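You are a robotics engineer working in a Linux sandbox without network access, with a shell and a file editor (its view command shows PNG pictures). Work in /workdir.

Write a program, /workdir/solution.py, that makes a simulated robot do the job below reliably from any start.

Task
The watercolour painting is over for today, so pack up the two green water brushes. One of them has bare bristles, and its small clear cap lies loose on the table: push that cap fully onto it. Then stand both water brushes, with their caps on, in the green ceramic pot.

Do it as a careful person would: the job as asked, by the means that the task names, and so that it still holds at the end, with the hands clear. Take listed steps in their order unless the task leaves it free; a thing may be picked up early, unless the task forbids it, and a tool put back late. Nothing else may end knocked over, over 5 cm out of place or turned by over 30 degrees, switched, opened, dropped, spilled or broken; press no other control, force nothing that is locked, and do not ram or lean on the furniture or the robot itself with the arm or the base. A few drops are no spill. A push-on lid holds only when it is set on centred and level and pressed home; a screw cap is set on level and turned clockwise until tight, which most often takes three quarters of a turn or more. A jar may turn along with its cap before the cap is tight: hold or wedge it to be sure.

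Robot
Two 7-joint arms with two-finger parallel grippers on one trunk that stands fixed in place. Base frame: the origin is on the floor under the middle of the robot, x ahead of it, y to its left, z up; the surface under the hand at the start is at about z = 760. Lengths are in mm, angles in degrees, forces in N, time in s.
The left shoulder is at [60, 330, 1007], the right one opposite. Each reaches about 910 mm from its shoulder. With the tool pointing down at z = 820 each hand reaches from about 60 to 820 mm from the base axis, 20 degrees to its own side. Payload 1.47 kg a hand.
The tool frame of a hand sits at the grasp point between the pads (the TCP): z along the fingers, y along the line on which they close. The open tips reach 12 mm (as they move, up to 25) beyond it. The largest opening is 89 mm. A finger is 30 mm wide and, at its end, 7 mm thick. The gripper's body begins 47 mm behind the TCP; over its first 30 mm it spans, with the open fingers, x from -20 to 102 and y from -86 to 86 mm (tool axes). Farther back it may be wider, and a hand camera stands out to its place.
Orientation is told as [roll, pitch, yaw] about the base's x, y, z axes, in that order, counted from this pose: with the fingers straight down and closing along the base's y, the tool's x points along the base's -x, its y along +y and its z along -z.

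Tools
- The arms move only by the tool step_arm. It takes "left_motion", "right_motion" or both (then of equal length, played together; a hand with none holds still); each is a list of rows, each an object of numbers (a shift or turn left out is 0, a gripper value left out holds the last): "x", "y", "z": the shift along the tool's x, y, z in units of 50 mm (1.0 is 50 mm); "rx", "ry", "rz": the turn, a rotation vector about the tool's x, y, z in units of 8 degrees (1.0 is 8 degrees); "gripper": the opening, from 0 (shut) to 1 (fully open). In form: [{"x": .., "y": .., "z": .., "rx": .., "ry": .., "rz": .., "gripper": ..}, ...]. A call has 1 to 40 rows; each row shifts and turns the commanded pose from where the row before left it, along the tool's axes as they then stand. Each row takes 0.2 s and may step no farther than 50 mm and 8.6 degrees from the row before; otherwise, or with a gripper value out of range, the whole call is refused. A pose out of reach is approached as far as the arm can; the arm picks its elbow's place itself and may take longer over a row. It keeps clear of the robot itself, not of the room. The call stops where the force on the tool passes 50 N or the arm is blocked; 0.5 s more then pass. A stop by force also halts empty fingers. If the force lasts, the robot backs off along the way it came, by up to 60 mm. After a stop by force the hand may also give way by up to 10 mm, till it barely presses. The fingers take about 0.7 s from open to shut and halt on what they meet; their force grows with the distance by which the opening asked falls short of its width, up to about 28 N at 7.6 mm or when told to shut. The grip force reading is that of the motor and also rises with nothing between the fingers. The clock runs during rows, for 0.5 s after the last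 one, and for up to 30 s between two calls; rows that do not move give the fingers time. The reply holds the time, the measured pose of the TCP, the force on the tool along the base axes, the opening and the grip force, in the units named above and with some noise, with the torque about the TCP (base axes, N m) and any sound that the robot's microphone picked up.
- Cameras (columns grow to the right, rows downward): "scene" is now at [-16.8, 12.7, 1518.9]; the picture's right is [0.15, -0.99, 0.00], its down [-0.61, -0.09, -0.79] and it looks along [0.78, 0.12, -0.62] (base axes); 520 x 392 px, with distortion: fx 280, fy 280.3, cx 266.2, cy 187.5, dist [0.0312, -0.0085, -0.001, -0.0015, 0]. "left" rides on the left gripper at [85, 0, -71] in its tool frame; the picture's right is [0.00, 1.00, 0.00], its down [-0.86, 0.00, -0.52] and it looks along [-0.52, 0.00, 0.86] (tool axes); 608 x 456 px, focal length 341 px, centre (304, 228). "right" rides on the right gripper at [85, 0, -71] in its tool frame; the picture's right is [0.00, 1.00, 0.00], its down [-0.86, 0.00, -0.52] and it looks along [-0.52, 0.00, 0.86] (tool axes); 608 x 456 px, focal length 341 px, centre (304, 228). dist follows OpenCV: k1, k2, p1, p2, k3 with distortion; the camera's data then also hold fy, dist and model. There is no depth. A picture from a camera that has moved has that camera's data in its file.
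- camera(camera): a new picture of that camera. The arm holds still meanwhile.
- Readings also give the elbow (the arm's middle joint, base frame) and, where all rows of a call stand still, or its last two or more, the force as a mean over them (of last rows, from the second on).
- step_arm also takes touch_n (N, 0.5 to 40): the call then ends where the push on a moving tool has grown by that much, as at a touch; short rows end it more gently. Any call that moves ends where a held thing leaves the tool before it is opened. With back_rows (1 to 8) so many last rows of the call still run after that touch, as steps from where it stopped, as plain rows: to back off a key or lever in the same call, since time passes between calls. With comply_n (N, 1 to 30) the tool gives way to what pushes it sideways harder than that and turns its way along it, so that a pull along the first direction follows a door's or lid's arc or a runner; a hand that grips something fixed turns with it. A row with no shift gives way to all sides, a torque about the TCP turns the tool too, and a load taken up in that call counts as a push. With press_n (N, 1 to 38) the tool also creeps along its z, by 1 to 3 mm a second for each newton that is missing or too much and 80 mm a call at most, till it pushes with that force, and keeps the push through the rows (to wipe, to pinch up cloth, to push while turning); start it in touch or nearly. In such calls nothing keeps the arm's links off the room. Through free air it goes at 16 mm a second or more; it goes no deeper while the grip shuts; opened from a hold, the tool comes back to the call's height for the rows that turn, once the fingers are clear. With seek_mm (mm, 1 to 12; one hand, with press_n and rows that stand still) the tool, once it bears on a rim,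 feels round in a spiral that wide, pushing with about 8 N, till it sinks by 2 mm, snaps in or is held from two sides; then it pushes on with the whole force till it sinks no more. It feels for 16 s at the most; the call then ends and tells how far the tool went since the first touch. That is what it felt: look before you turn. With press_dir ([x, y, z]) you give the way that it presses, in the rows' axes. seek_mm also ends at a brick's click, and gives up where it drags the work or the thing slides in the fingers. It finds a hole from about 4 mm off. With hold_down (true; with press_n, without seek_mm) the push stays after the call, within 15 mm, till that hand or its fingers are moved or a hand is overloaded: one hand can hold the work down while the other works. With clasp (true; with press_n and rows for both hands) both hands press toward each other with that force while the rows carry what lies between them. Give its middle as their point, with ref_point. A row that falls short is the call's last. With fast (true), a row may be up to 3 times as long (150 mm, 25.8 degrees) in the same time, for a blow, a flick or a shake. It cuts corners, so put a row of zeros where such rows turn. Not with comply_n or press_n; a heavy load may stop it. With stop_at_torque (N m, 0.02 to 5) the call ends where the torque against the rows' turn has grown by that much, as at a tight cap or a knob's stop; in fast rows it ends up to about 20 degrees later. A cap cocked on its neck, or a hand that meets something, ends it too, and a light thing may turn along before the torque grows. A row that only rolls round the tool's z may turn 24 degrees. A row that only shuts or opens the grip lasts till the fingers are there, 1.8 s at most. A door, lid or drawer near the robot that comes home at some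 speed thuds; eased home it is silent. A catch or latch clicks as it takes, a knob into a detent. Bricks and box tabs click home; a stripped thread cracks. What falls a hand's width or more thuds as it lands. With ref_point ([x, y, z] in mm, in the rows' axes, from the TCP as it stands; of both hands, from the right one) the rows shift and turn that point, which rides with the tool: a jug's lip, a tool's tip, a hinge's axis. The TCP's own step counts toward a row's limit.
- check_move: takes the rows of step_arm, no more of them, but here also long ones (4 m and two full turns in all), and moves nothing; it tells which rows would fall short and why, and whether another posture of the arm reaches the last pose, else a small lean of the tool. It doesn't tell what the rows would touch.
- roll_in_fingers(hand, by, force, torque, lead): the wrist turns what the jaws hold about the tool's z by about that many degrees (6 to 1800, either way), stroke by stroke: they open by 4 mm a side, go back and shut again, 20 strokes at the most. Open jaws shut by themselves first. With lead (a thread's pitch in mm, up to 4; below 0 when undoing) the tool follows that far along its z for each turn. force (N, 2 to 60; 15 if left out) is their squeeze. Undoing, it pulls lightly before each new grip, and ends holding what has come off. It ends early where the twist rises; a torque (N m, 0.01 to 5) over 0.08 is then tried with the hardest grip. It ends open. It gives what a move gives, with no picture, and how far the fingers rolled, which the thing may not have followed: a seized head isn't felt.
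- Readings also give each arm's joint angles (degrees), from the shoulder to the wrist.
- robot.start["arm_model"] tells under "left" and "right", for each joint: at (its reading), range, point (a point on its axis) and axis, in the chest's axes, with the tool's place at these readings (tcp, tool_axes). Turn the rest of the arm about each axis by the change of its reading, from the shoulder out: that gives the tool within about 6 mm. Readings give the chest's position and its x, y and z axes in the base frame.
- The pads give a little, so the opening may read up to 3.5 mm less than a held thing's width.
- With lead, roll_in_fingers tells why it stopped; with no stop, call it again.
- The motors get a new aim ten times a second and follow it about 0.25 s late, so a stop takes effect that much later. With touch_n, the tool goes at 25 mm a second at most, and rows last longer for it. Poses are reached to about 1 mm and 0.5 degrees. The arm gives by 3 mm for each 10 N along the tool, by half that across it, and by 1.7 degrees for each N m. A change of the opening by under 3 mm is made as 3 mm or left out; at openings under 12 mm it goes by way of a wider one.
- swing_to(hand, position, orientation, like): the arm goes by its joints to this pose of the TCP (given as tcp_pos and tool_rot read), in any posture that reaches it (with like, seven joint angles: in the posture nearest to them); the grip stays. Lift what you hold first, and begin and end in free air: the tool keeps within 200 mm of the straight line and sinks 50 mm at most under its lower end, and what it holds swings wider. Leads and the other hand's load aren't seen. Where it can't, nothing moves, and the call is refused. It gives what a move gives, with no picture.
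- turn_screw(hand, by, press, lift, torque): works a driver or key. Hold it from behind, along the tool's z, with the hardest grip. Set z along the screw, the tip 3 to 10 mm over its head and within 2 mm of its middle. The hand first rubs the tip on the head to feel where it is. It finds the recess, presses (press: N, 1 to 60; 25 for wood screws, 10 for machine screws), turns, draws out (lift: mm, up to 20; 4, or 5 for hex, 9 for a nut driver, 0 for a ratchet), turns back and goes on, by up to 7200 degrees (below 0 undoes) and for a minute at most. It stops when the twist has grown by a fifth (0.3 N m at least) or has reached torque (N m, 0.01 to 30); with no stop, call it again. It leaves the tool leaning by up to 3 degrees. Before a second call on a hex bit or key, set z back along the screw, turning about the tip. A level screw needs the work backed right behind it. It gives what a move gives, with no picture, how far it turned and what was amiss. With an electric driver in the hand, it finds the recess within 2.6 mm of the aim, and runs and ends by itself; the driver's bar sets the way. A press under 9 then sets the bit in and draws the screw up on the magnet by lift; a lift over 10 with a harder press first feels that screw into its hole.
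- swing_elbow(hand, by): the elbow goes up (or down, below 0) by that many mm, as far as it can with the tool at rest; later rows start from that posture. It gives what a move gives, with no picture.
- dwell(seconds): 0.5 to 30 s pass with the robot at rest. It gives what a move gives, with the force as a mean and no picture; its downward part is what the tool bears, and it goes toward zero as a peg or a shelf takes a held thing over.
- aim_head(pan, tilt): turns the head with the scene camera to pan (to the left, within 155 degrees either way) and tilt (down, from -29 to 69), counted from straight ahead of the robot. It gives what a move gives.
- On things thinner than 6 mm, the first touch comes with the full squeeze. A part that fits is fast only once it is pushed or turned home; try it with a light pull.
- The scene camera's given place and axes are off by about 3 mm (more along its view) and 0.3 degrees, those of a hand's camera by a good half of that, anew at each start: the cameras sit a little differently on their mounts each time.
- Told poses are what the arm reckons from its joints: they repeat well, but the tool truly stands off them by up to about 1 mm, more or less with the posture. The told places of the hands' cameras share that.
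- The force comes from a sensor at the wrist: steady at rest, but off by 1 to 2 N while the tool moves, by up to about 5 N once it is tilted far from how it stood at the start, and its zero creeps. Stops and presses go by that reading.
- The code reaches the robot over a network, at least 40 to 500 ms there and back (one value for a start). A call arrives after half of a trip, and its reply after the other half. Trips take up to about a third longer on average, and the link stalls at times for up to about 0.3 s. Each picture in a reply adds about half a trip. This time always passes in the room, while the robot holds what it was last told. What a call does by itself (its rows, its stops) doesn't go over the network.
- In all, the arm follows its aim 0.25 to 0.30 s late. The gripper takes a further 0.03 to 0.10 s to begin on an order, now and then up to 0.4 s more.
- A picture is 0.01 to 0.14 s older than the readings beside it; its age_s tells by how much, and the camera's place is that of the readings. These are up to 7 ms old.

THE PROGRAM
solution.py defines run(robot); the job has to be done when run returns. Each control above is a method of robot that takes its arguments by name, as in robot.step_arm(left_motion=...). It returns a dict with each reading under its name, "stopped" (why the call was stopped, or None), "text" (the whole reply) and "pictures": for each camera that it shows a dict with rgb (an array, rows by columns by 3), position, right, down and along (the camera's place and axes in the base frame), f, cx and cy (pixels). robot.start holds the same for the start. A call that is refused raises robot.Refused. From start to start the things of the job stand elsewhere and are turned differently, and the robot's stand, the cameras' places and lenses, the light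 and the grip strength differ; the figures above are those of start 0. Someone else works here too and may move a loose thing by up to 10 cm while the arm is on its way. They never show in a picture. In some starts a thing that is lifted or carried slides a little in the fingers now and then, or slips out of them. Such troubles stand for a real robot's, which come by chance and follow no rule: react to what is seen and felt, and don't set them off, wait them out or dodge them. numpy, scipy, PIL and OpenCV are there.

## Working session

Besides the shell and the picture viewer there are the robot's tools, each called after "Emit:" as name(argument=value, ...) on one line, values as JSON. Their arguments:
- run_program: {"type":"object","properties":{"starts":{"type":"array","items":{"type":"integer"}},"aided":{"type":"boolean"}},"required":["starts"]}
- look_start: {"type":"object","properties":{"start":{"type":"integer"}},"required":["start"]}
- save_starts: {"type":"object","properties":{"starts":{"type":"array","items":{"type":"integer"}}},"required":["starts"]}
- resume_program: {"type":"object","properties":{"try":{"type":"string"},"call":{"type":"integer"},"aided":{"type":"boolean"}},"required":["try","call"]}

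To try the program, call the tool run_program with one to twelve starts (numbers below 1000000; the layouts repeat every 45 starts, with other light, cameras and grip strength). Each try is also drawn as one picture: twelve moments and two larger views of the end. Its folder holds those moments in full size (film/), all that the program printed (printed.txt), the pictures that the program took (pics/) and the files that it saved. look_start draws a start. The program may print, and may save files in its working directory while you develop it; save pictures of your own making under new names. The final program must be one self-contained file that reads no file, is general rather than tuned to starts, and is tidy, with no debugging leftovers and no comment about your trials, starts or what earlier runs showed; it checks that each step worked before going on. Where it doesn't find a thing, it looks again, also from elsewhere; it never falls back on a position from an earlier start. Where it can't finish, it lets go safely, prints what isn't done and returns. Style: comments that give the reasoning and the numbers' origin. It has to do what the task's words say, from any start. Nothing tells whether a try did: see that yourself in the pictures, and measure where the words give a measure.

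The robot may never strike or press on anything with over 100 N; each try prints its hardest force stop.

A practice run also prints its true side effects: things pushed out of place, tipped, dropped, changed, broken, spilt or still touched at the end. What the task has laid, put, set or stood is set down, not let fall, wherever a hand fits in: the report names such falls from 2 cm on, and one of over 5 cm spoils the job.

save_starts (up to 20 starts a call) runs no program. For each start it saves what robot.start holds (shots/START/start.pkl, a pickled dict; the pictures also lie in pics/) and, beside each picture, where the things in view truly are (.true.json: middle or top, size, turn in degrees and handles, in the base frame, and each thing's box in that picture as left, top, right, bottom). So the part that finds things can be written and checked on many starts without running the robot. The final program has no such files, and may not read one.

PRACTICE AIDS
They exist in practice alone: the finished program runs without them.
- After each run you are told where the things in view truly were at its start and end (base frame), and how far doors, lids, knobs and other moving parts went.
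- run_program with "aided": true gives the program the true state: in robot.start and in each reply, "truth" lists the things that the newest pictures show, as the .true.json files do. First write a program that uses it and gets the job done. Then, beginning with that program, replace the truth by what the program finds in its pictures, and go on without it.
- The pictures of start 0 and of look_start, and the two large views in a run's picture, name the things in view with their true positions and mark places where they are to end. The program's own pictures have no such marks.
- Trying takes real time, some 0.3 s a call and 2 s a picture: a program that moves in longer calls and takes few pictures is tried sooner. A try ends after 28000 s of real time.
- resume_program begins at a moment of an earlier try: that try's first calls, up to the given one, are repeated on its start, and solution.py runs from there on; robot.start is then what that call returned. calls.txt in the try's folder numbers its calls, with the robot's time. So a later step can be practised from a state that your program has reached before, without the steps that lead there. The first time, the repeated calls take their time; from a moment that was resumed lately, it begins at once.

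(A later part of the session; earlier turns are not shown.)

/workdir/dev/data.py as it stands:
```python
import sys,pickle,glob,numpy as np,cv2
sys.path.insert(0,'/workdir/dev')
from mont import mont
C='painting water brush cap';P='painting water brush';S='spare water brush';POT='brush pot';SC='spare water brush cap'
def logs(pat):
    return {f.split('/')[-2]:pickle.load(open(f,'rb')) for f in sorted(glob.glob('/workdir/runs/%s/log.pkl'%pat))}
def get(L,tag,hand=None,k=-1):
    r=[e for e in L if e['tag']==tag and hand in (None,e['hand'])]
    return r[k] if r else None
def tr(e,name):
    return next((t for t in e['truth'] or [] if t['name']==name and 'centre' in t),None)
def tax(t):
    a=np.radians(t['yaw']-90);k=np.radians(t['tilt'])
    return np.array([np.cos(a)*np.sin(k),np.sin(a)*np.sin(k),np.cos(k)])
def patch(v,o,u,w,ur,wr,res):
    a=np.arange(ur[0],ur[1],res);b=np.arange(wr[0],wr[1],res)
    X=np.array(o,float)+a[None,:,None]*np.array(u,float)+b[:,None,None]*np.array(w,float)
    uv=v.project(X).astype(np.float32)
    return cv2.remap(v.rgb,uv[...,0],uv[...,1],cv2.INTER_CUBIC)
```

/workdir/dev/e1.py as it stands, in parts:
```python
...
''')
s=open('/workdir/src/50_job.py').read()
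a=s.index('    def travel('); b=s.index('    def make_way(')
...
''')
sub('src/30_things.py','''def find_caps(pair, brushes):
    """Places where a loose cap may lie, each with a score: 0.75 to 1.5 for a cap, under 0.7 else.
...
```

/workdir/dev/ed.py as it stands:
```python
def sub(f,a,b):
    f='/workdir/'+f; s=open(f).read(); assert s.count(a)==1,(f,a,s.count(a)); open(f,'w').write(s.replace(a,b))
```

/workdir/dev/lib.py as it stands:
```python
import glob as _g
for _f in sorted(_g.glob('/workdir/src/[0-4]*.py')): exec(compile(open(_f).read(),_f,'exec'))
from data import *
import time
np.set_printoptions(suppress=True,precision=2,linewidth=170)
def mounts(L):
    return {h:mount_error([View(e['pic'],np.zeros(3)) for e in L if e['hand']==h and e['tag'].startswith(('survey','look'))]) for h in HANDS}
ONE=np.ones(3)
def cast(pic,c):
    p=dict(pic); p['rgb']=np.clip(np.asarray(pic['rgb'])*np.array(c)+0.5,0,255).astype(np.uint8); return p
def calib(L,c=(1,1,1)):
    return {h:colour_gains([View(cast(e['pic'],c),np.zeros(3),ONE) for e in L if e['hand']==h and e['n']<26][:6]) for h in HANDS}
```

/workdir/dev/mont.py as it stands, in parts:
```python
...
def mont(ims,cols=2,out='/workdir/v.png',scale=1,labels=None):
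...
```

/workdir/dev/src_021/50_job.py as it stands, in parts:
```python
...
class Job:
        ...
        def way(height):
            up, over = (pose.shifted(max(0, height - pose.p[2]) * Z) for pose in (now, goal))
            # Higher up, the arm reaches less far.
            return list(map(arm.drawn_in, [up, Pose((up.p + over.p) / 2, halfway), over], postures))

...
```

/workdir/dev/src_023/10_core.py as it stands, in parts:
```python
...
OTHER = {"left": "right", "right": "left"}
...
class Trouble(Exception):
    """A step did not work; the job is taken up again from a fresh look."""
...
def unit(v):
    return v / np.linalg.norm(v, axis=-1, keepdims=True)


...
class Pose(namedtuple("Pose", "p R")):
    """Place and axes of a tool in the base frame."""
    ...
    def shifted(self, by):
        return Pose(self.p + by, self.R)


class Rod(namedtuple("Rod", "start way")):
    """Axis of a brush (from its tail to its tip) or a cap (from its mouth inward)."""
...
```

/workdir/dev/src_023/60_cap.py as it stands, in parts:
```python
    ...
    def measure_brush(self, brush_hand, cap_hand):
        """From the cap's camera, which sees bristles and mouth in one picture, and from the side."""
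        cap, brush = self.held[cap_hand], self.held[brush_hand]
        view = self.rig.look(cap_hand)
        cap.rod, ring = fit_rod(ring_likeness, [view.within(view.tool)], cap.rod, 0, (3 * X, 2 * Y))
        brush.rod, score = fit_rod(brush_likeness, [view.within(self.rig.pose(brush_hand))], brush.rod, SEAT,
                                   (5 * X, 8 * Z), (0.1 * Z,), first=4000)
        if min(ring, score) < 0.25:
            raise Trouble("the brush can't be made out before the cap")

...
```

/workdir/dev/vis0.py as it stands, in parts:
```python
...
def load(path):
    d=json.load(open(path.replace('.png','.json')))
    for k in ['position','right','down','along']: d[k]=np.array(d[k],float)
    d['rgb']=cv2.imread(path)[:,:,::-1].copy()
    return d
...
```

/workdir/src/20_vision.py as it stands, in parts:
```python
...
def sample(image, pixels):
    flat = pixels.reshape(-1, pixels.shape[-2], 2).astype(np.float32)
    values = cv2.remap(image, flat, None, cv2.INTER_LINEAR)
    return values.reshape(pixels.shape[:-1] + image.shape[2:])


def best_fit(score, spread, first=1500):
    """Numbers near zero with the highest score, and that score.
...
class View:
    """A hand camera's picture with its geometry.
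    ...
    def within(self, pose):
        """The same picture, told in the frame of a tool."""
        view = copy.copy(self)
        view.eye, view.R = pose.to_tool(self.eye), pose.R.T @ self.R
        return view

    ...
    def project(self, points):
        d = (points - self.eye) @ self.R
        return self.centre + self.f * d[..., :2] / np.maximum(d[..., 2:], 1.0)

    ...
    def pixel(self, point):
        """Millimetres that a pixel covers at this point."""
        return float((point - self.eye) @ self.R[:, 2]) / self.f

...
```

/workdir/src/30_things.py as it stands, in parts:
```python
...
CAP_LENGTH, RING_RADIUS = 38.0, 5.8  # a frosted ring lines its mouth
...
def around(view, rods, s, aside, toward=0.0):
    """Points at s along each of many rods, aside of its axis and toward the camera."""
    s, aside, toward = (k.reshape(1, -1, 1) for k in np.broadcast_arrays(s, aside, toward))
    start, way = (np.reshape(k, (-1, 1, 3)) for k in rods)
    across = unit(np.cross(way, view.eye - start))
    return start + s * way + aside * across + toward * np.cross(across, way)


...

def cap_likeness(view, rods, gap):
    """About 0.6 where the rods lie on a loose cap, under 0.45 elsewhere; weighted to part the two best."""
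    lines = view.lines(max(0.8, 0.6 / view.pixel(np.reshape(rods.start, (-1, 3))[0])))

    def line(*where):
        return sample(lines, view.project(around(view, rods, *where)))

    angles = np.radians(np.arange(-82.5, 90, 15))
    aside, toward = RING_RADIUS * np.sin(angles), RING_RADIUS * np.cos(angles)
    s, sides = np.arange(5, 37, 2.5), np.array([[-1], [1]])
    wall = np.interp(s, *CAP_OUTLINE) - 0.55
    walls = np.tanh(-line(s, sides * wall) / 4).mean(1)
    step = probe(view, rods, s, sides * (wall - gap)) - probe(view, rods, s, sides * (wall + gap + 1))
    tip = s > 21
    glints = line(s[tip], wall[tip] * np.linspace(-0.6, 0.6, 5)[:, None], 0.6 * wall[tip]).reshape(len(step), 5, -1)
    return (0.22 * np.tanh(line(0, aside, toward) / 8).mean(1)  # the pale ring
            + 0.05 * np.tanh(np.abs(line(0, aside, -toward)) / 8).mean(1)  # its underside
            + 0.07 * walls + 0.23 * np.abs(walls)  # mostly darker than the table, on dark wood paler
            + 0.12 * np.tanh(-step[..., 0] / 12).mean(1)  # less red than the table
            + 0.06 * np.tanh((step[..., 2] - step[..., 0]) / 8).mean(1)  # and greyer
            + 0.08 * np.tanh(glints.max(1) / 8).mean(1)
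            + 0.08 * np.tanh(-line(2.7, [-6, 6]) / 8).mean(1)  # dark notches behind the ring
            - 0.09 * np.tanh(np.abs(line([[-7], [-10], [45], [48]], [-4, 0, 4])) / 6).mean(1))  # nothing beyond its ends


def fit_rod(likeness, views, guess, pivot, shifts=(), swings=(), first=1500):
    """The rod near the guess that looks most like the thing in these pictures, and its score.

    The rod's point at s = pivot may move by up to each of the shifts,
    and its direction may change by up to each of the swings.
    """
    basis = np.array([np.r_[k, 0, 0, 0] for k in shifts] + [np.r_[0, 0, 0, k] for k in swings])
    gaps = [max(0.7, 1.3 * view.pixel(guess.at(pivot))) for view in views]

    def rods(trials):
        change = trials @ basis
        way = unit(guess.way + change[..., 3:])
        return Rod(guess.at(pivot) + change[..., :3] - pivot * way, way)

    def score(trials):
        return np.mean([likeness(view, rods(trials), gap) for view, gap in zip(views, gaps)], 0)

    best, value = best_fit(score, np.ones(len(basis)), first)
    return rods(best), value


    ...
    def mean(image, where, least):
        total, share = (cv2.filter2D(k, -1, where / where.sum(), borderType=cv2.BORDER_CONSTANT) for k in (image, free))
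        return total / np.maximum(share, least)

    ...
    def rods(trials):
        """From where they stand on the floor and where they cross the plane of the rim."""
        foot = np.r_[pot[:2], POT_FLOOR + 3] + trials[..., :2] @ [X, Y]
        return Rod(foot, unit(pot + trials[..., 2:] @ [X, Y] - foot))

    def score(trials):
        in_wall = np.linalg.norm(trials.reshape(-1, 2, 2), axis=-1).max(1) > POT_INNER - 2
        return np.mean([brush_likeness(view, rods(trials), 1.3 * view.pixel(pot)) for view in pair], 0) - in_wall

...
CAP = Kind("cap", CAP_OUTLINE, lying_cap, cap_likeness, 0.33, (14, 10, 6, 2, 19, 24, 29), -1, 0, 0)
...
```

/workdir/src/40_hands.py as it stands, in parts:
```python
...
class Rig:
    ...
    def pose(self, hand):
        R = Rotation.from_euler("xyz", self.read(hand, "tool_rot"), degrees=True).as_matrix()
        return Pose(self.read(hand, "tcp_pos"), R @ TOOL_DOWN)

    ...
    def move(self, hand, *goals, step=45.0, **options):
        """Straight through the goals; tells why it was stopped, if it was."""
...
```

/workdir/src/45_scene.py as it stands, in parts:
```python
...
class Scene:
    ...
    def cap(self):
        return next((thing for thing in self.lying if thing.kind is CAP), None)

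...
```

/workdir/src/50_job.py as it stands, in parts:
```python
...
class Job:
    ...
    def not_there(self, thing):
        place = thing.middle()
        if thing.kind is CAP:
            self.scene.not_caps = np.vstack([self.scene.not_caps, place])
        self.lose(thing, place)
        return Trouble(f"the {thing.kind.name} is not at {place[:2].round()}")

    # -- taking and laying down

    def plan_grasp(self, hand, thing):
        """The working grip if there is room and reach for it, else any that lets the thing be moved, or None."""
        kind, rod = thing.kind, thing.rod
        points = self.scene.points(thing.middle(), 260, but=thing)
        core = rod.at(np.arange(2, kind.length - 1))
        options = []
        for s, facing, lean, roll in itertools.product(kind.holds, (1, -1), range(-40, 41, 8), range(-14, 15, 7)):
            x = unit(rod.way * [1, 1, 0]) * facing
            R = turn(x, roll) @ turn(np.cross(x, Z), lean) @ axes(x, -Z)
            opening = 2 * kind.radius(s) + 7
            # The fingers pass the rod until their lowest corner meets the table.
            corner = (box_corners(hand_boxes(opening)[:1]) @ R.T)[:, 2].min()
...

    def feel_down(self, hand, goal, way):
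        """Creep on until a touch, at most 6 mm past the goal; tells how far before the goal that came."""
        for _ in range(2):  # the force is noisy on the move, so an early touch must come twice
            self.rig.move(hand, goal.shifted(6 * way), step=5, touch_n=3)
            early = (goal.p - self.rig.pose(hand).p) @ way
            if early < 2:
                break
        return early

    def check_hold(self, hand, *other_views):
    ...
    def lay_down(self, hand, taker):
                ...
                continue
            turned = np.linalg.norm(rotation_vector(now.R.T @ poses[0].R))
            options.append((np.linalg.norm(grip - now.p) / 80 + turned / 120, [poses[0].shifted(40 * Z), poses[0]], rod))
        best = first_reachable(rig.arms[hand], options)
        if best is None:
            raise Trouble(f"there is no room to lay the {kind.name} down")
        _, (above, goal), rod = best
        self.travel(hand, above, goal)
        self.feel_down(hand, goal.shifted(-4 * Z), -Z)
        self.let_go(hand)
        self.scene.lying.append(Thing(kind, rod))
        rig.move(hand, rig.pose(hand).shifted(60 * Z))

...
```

View /workdir/v.png

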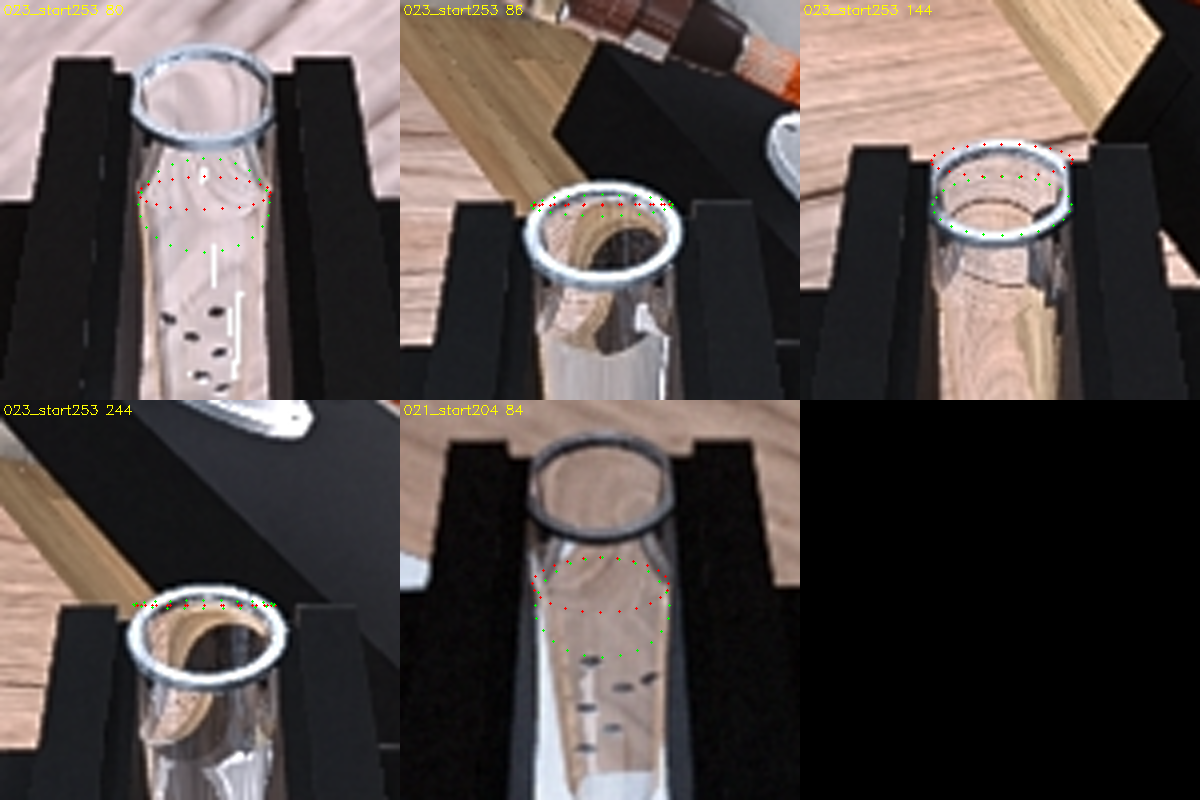

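```bash
cd /workdir/dev; cat > ringset2.py <<'E'
from lib import *
out=[]
for f in sorted(glob.glob('/workdir/runs/0*/log.pkl')):
    run=f.split('/')[-2]
    try: L=pickle.load(open(f,'rb'))
    except Exception: continue
    if not L or 'stack' not in L[0] or len(L)<16 or 'held' not in L[0]: continue
    try: G=calib(L)
    except Exception: continue
    for e in L:
        h=e['hand']; o=OTHER[h]
        if e['tag'] in('check_hold','measure_brush') and e['held'][h] and e['held'][h][0]=='cap' and 5<e['width'][h]<16 and 'regrip' not in e['stack']:
            out.append(dict(run=run,n=e['n'],kind='own',tag=e['tag'],pic=e['pic'],mount=e['mounts'][h],gain=G[h],rod=e['held'][h][1],pose=None))
        if e['tag']=='check_hold' and e['stack'][1]=='measure_cap' and e['held'][o] and e['held'][o][0]=='cap':
            out.append(dict(run=run,n=e['n'],kind='other',tag=e['tag'],pic=e['pic'],mount=e['mounts'][h],gain=G[h],rod=e['held'][o][1],pose=e['poses'][o]))
pickle.dump(out,open('/tmp/rings.pkl','wb')); print(len(out),sum(o['kind']=='own' for o in out))
E
python3 ringset2.py; cat > t35.py <<'E'
from lib import *
R=[r for r in pickle.load(open('/tmp/rings.pkl','rb')) if r['kind']=='own']
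ims=[];lab=[]
for i,r in enumerate(R):
    v=View(r['pic'],r['mount'],r['gain']); v=v.within(v.tool)
    c=v.project(np.array([14,0,19.])).astype(int)
    ims.append(np.clip(v.soft[c[1]-40:c[1]+40,c[0]-30:c[0]+30,::-1],0,255).astype(np.uint8)); lab.append(i)
mont(ims,15,scale=1.7,labels=lab)
E
python3 t35.py
```

```text
175 175
```

View /workdir/v.png

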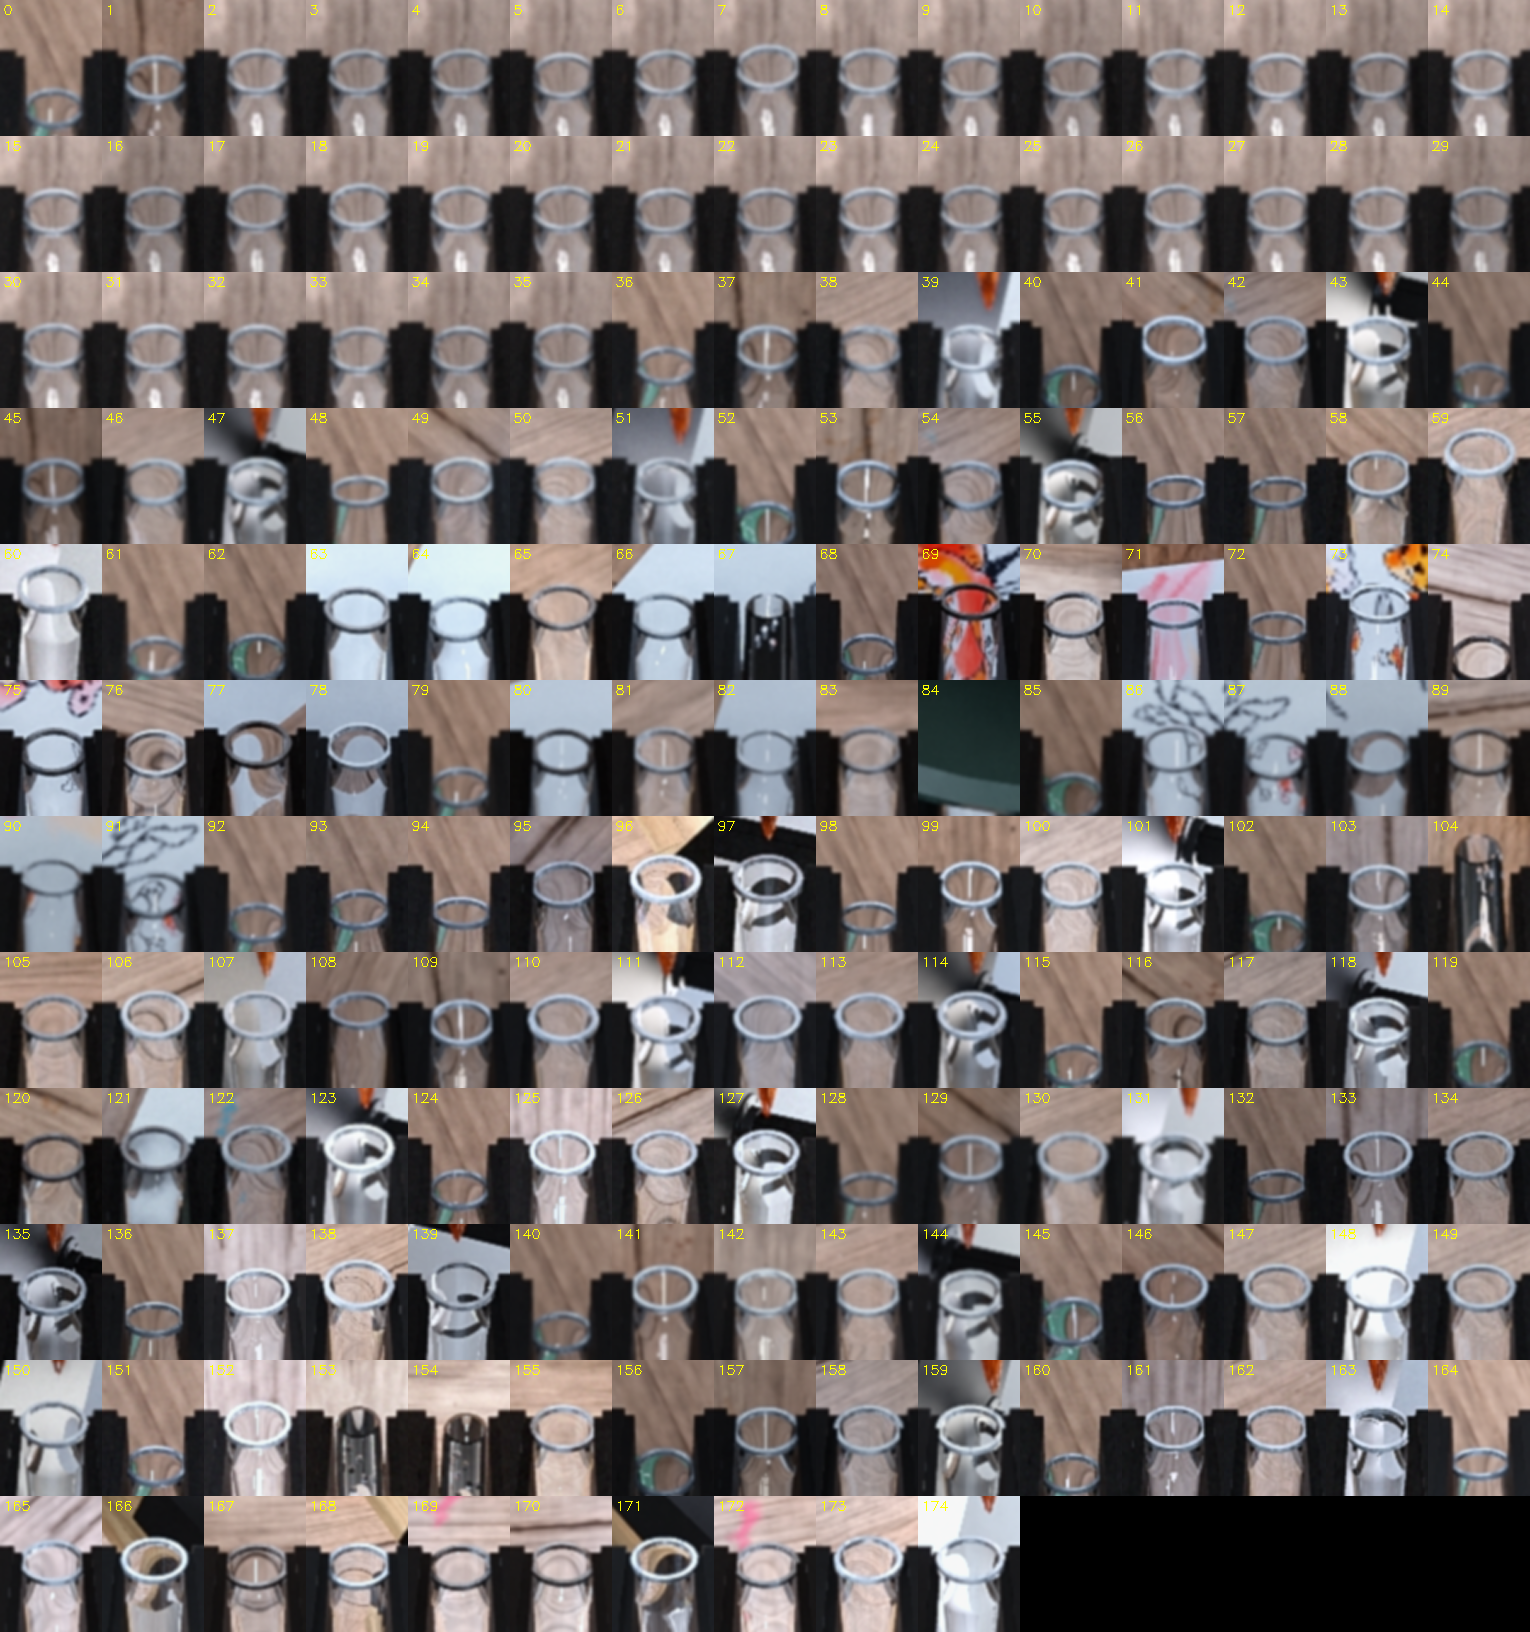

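```bash
cd /workdir/dev; ls /tmp/rings.pkl || python3 ringset2.py; cat > t36.py <<'E'
from lib import *
R=[r for r in pickle.load(open('/tmp/rings.pkl','rb')) if r['kind']=='own']
def mouth_likeness(view, rods, gap):
    angles = np.radians(np.arange(5, 360, 10))
    pixels = view.project(around(view, rods, 0.0, RING_RADIUS * np.sin(angles), RING_RADIUS * np.cos(angles)))
    along = np.roll(pixels, 1, 1) - np.roll(pixels, -1, 1)
    normal = unit(along[..., ::-1] * [1, -1]+1e-9) * 1.15 / view.pixel(np.reshape(rods.start, (-1, 3))[0])
    ring, a, b = (sample(view.soft, pixels + k * normal) for k in (0, 1, -1))
    W=np.array([[1/3,1/3,1/3],[-1,0,1]]).T*[1,1.2]
    ring,a,b=ring@W,a@W,b@W
    ridge = np.sqrt(np.maximum(((ring - a) * (ring - b)).sum(-1), 0))
    edges = np.minimum(np.linalg.norm(ring-a,axis=-1),np.linalg.norm(ring-b,axis=-1))
    uneven = np.abs(ring-np.median(ring,1,keepdims=True)).sum(-1)
    size = np.ptp(pixels[...,1],axis=1)/np.ptp(pixels[...,0],axis=1)
    return (0.7*np.tanh(ridge/25)+0.3*np.tanh(edges/25)-0.25*np.tanh(uneven/60)).mean(1)-np.maximum(0,0.3-size)*3
ims=[];lab=[];S=[]
for i,r in enumerate(R):
    if 3<i<35: continue
    v=View(r['pic'],r['mount'],r['gain']); v=v.within(v.tool)
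    g=Rod(*r['rod'])
    if abs(g.way[2])>0.3 and g.way[2]<0 and r['run'].startswith(('021','023')) and g.start[2]<20 and r['n']>75: g=Rod(np.array([14,0,19.]),-X)
    rod,s=fit_rod(mouth_likeness,[v],g,0,(14*X,2*Y),(0.25*Z,))
    c=v.project(np.array([14,0,19.])).astype(int)
    im=cv2.resize(np.clip(v.soft[c[1]-34:c[1]+46,c[0]-28:c[0]+28,::-1],0,255).astype(np.uint8),None,fx=2,fy=2,interpolation=cv2.INTER_CUBIC)
    a=np.radians(np.arange(0,360,30.))
    for p in v.project(around(v,rod,0.,RING_RADIUS*np.sin(a),RING_RADIUS*np.cos(a)))[0]: cv2.circle(im,tuple(((p-c+[28.5,34.5])*2).astype(int).tolist()),1,(0,0,255),-1)
    ims.append(im); lab.append(f"{i} {s:.2f} {rod.way[2]-g.way[2]:.1f}"); S.append(s)
mont(ims,16,labels=lab); print(np.percentile(S,[0,5,10,50,100]))
E
python3 t36.py
```

```text
/tmp/rings.pkl
[0.17 0.45 0.5  0.66 0.96]
```

View /workdir/v.png

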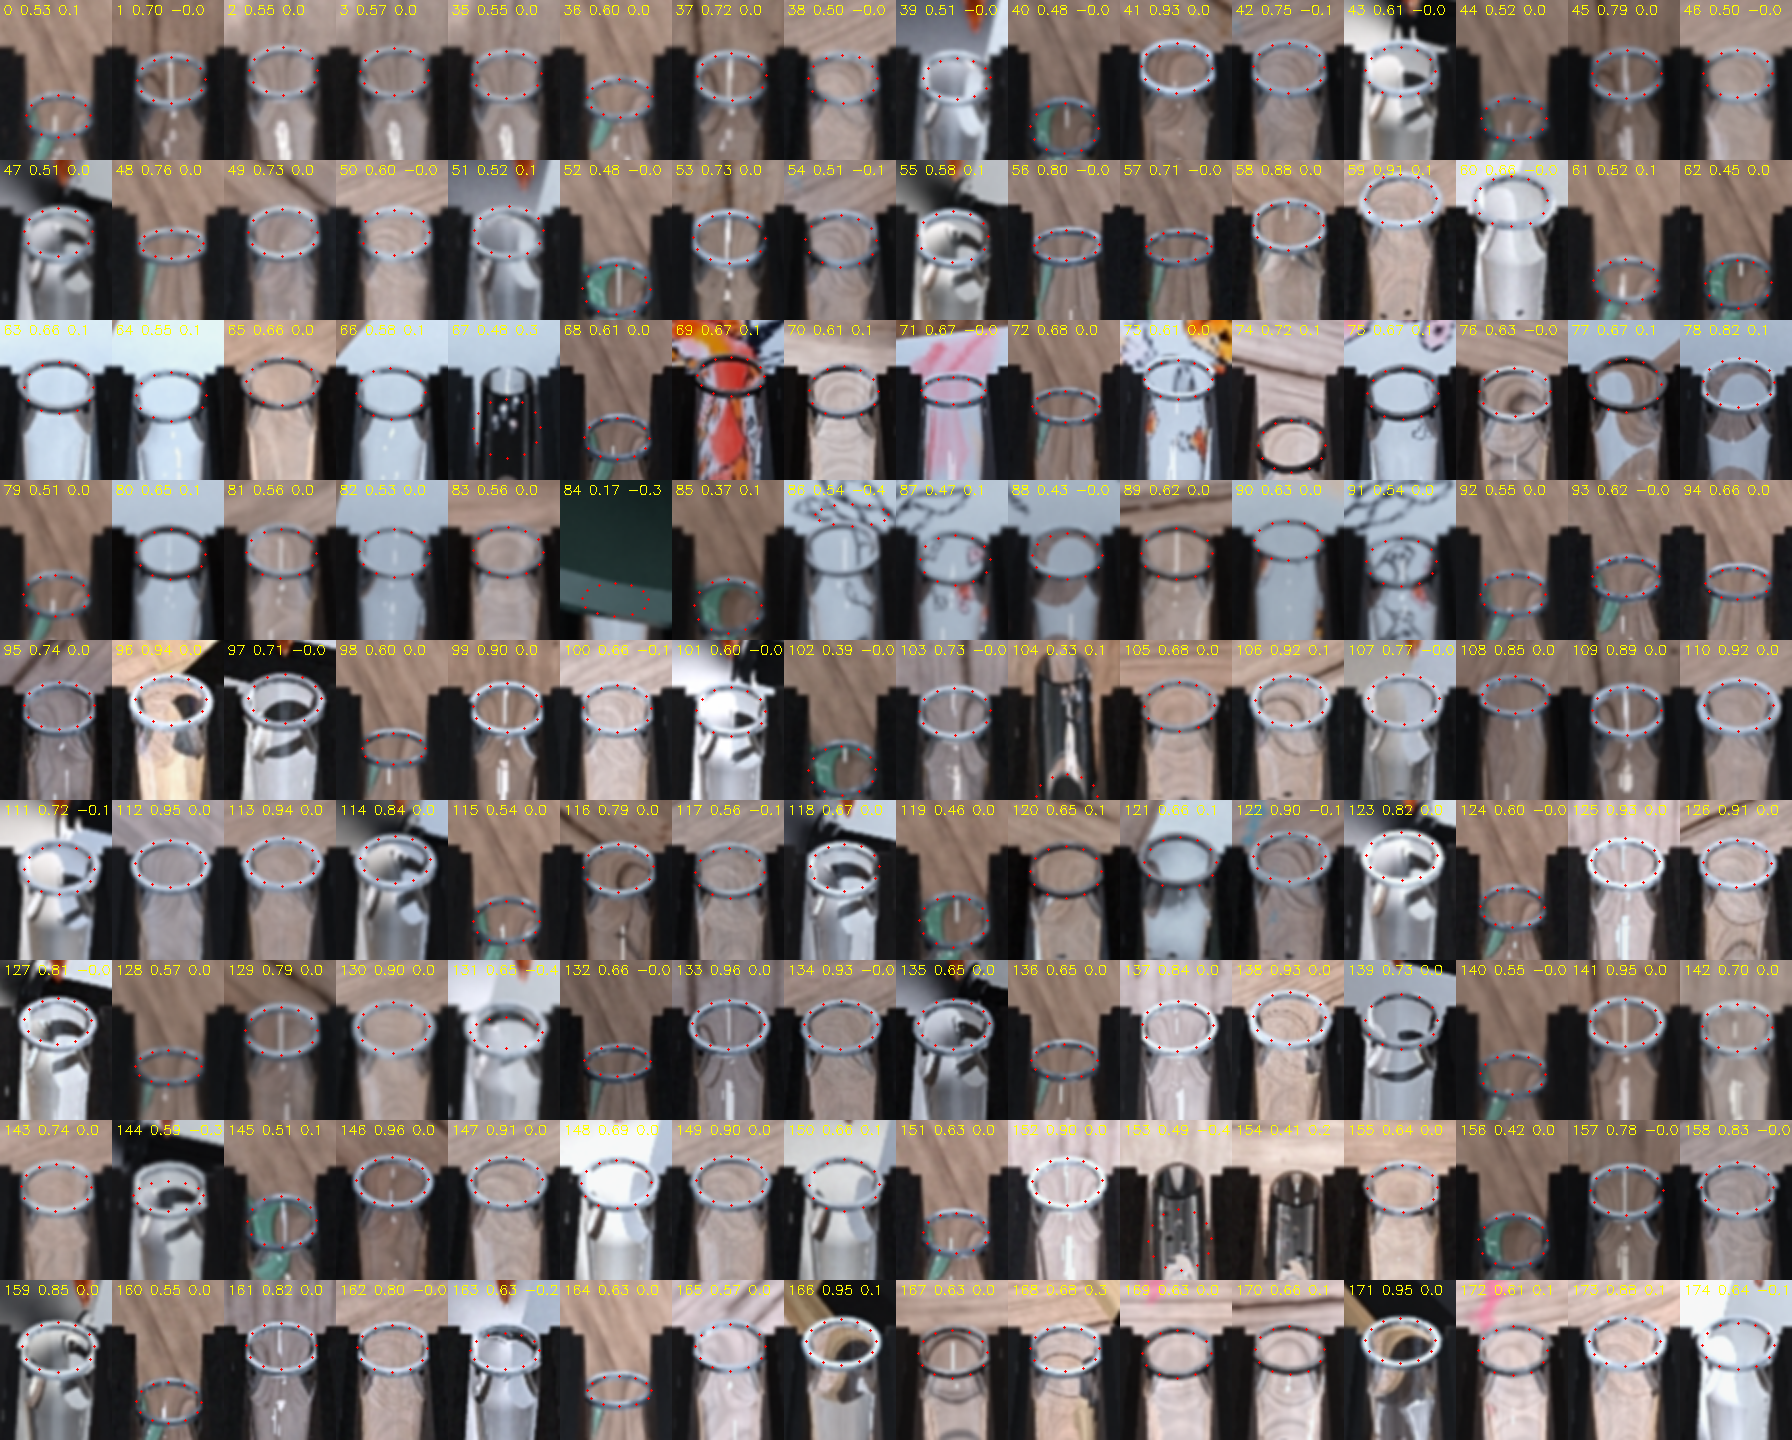

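```bash
cd /workdir/dev; sed -i "s/e\['stack'\]\[1\]=='measure_cap'/'measure_cap' in e['stack']/" ringset2.py; python3 ringset2.py; python3 - <<'E'
from ed import sub
sub('src/30_things.py','''def cap_likeness(view, rods, gap):''','''def mouth_likeness(view, rods, gap):
    """0.4 to 0.95 where the rods lie on the ring of a cap right before the camera.

    By how the light falls, the ring is paler, darker or only bluer than what lies
    behind it; but it is of one colour, and unlike its two sides in the same way.
    """
    angles = np.radians(np.arange(5, 360, 10))
    pixels = view.project(around(view, rods, 0.0, RING_RADIUS * np.sin(angles), RING_RADIUS * np.cos(angles)))
    along = np.roll(pixels, 1, 1) - np.roll(pixels, -1, 1)
    outward = unit(along[..., ::-1] * [1, -1] + 1e-9) * 1.15 / view.pixel(np.reshape(rods.start, (-1, 3))[0])
    pale_and_blue = np.array([[1 / 3, 1 / 3, 1 / 3], [-1.2, 0, 1.2]]).T
    ring, *sides = (sample(view.soft, pixels + k * outward) @ pale_and_blue for k in (0, 1, -1))
    ridge = np.sqrt(np.maximum((ring - sides).prod(0).sum(-1), 0))
    edges = np.linalg.norm(ring - sides, axis=-1).min(0)
    uneven = np.abs(ring - np.median(ring, 1, keepdims=True)).sum(-1)
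    # A ring seen edge-on would fit any thin line.
    roundness = np.abs((unit(view.eye - rods.start) * rods.way).sum(-1))
    return ((0.7 * np.tanh(ridge / 25) + 0.3 * np.tanh(edges / 25) - 0.25 * np.tanh(uneven / 60)).mean(1)
            - 3 * np.maximum(0, 0.3 - roundness))


def cap_likeness(view, rods, gap):''')
sub('src/30_things.py','''def fit_rod(likeness, views, guess, pivot, shifts=(), swings=(), first=1500):
    """The rod near the guess that looks most like the thing in these pictures, and its score.

    The rod's point at s = pivot may move by up to each of the shifts,
    and its direction may change by up to each of the swings.
    """''','''def fit_rod(likeness, views, guess, pivot, shifts=(), swings=(), first=1500, trust=0.0):
    """The rod near the guess that looks most like the thing in these pictures, and its score.

    The rod's point at s = pivot may move by about each of the shifts, and its direction
    may change by about each of the swings. Going all that way costs as much as the trust.
    """''')
sub('src/30_things.py','''        return np.mean([likeness(view, rods(trials), gap) for view, gap in zip(views, gaps)], 0)

    best, value = best_fit(score, np.ones(len(basis)), first)''','''        seen = np.mean([likeness(view, rods(trials), gap) for view, gap in zip(views, gaps)], 0)
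        return seen - trust * (trials ** 2).sum(1)

    best, value = best_fit(score, np.ones(len(basis)), first)''')
E
cat > t37.py <<'E'
from lib import *
import sys
RR=pickle.load(open('/tmp/rings.pkl','rb'))
ims=[];lab=[];S=[]
def draw(v,c,rods,z=2,w=28,h=34):
    c=v.project(c).astype(int)
    im=cv2.resize(np.clip(v.soft[c[1]-h:c[1]+h,c[0]-w:c[0]+w,::-1],0,255).astype(np.uint8),None,fx=z,fy=z,interpolation=cv2.INTER_CUBIC)
    a=np.radians(np.arange(0,360,30.))
    for k,(rod,col) in enumerate(zip(rods,((0,0,255),(0,255,0)))):
        for p in v.project(around(v,rod,0.,RING_RADIUS*np.sin(a+k*0.26),RING_RADIUS*np.cos(a+k*0.26)))[0]: cv2.circle(im,tuple(((p-c+[w+.5,h+.5])*z).astype(int).tolist()),1,col,-1)
    return im
for i,r in enumerate(RR):
    g=Rod(*r['rod']); v=View(r['pic'],r['mount'],r['gain'])
    if r['kind']=='other':
        v=v.within(Pose(*r['pose'])); across=unit(np.cross(Z,v.eye-g.start))
        f=[fit_rod(l,[v],g,0,(9*Z,7*across),trust=t) for l,t in ((mouth_likeness,0.05),(ring_likeness,0))]
    elif r['tag']=='measure_brush':
        v=v.within(v.tool); f=[fit_rod(l,[v],g,0,(3*X,2*Y),trust=t) for l,t in ((mouth_likeness,0.1),(ring_likeness,0))]
    else: continue
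    ims.append(draw(v,g.start,[x[0] for x in f],3,28,28)); d=np.linalg.norm(f[0][0].start-f[1][0].start)
    lab.append(f"{r['kind'][:2]} {f[0][1]:.2f} {f[1][1]:.2f} d{d:.1f}")
mont(ims,10,labels=lab)
E
python3 t37.py
```

```text
201 175
```

View /workdir/v.png

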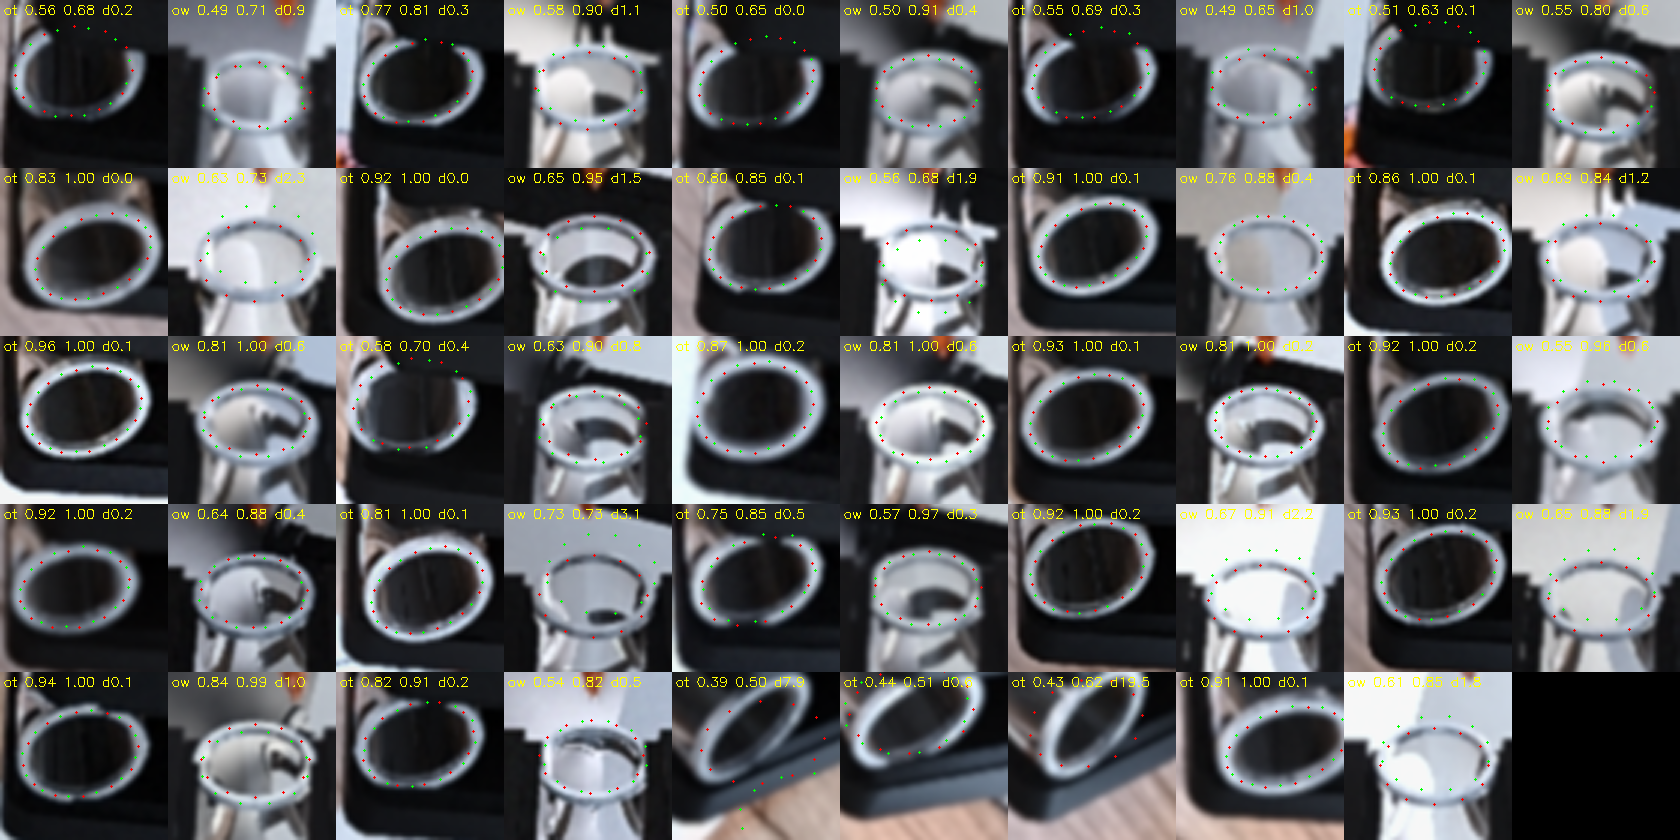

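```bash
cd /workdir/dev; python3 - <<'E'
from ed import sub
sub('src/50_job.py','''        if thing.kind is CAP:
            rod, score = fit_rod(ring_likeness, views, thing.rod, 0, (14 * X, 2 * Y), (0.25 * Z,))
        else:
            pivot = -thing.rod.start @ thing.rod.way
            rod, score = fit_rod(brush_likeness, views, thing.rod, pivot,
                                 (16 * thing.rod.way, 1.5 * Y, 6 * Z), (0.04 * Y, 0.25 * Z), first=6000)
            # One camera hardly tells depth and pitch, so they stay as known unless that is clearly the worse fit.
            slid, slid_score = fit_rod(brush_likeness, views[:1], thing.rod, pivot, (16 * thing.rod.way, Y), (0.03 * Y,))
            if not other_views and slid_score > score - 0.12:
                rod = slid
        if score < (0.4 if thing.kind is CAP else 0.3):
            raise Trouble(f"the {thing.kind.name} can't be made out in the fingers")
        thing.rod = rod
        return view
''','''        if thing.kind is CAP:
            rod, score = fit_rod(mouth_likeness, views, thing.rod, 0, (14 * X, 2 * Y), (0.25 * Z,), trust=0.08)
            # With its mouth away from the camera, or deep between the pads, the opening alone has to do.
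            if thing.rod.way[0] < 0 and score > 0.35:
                thing.rod = rod
            return view
        pivot, along = -thing.rod.start @ thing.rod.way, 16 * thing.rod.way
        rod, score = fit_rod(brush_likeness, views, thing.rod, pivot,
                             (along, 1.5 * Y, 6 * Z), (0.04 * Y, 0.25 * Z), first=6000)
        if score < 0.3:
            raise Trouble(f"the {thing.kind.name} can't be made out in the fingers")
        if not other_views:
            # One camera hardly tells depth and pitch, so they stay as known unless that is clearly the worse fit.
            slid, slid_score = fit_rod(brush_likeness, views, thing.rod, pivot, (along, Y), (0.03 * Y,))
            rod = slid if slid_score > score - 0.12 else rod
        thing.rod = rod
        return view
''')
sub('src/60_cap.py','''        cap.rod, ring = fit_rod(ring_likeness, [view.within(view.tool)], cap.rod, 0, (3 * X, 2 * Y))''','''        cap.rod, ring = fit_rod(mouth_likeness, [view.within(view.tool)], cap.rod, 0, (3 * X, 2 * Y), trust=0.08)''')
sub('src/50_job.py','''    def feel_down(self, hand, goal, way):
        """Creep on until a touch, at most 6 mm past the goal; tells how far before the goal that came."""
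        for _ in range(2):  # the force is noisy on the move, so an early touch must come twice
            self.rig.move(hand, goal.shifted(6 * way), step=5, touch_n=3)
            early = (goal.p - self.rig.pose(hand).p) @ way
            if early < 2:
                break
        return early
''','''    def feel_down(self, hand, goal, way, beyond=6):
        """Creep on until a touch, at most so far beyond the goal; tells how far before the goal that came."""
        def early():
            return (goal.p - self.rig.pose(hand).p) @ way

        for _ in range(2):  # the force is noisy on the move, so an early touch must come twice
            # A stop takes effect a quarter second late, so the rows shrink to 2 mm where the touch is due.
            marks = [goal.shifted(past * way) for past in range(-8, beyond + 1, 2) if past > -early()]
            self.rig.move(hand, *marks, step=5, touch_n=3)
            if early() < 2:
                break
        return early()
''')
sub('src/50_job.py','''self.feel_down(hand, goal.shifted(-4 * Z), -Z)''','''self.feel_down(hand, goal, -Z, beyond=10)''')
E
grep -ln plan_standing *.py; cat t26.py | head -60; grep -n "feel_down\|STOP" ../runs/023_start248/trace.txt
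```

```text
harness.py
from lib import *
src=open('/workdir/src/30_things.py').read(); i=src.index('def find_brushes'); j=src.index('def fit_cap')
exec(src[i:j].replace('score > 0.35','score > 0.1'))
rows=[]
for pat in sys.argv[1:]:
  for s,L in logs(pat).items():
    for e in [e for e in L if e['stack'][0]=='pair_over'][:40]:
        v=View(e['pic'],L[-1]['mounts'][e['hand']])
        for rod,sc in find_brushes(v):
            rows.append((sc,f"{s[1:3]}/{s[9:]}/{e['n']}",bool(v.shows(rod.at([0,125])).all()),patch(v,rod.start,rod.way,np.cross(rod.way,Z),(-10,165),(-18,18),0.6)[...,::-1].copy()))
rows.sort(key=lambda r:r[0]); print(len(rows),np.round([r[0] for r in rows[::4]],2))
sel=[r for r in rows if r[0]>0.22][:40]
mont([r[3] for r in sel],5,labels=[f'{r[1]} {r[0]:.2f} {"W"*r[2]}' for r in sel],out='/workdir/v2.png')
12:[41 75] feel_down left early 0.1
16:[48 89] STOP stopped in row 10 (left hand): the force on the tool passed its limit at 50 N (the readings are from after the stop); the commanded pose is now the measured one
17:[49 90] feel_down left early 4.2
25:[68 117] feel_down right early 1.1
29:[79 128] feel_down left early 0.3
57:[147 221] feel_down left early 1.8
63:[163 250] feel_down left early 0.4
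68:[173 277] feel_down left early 0.8
```

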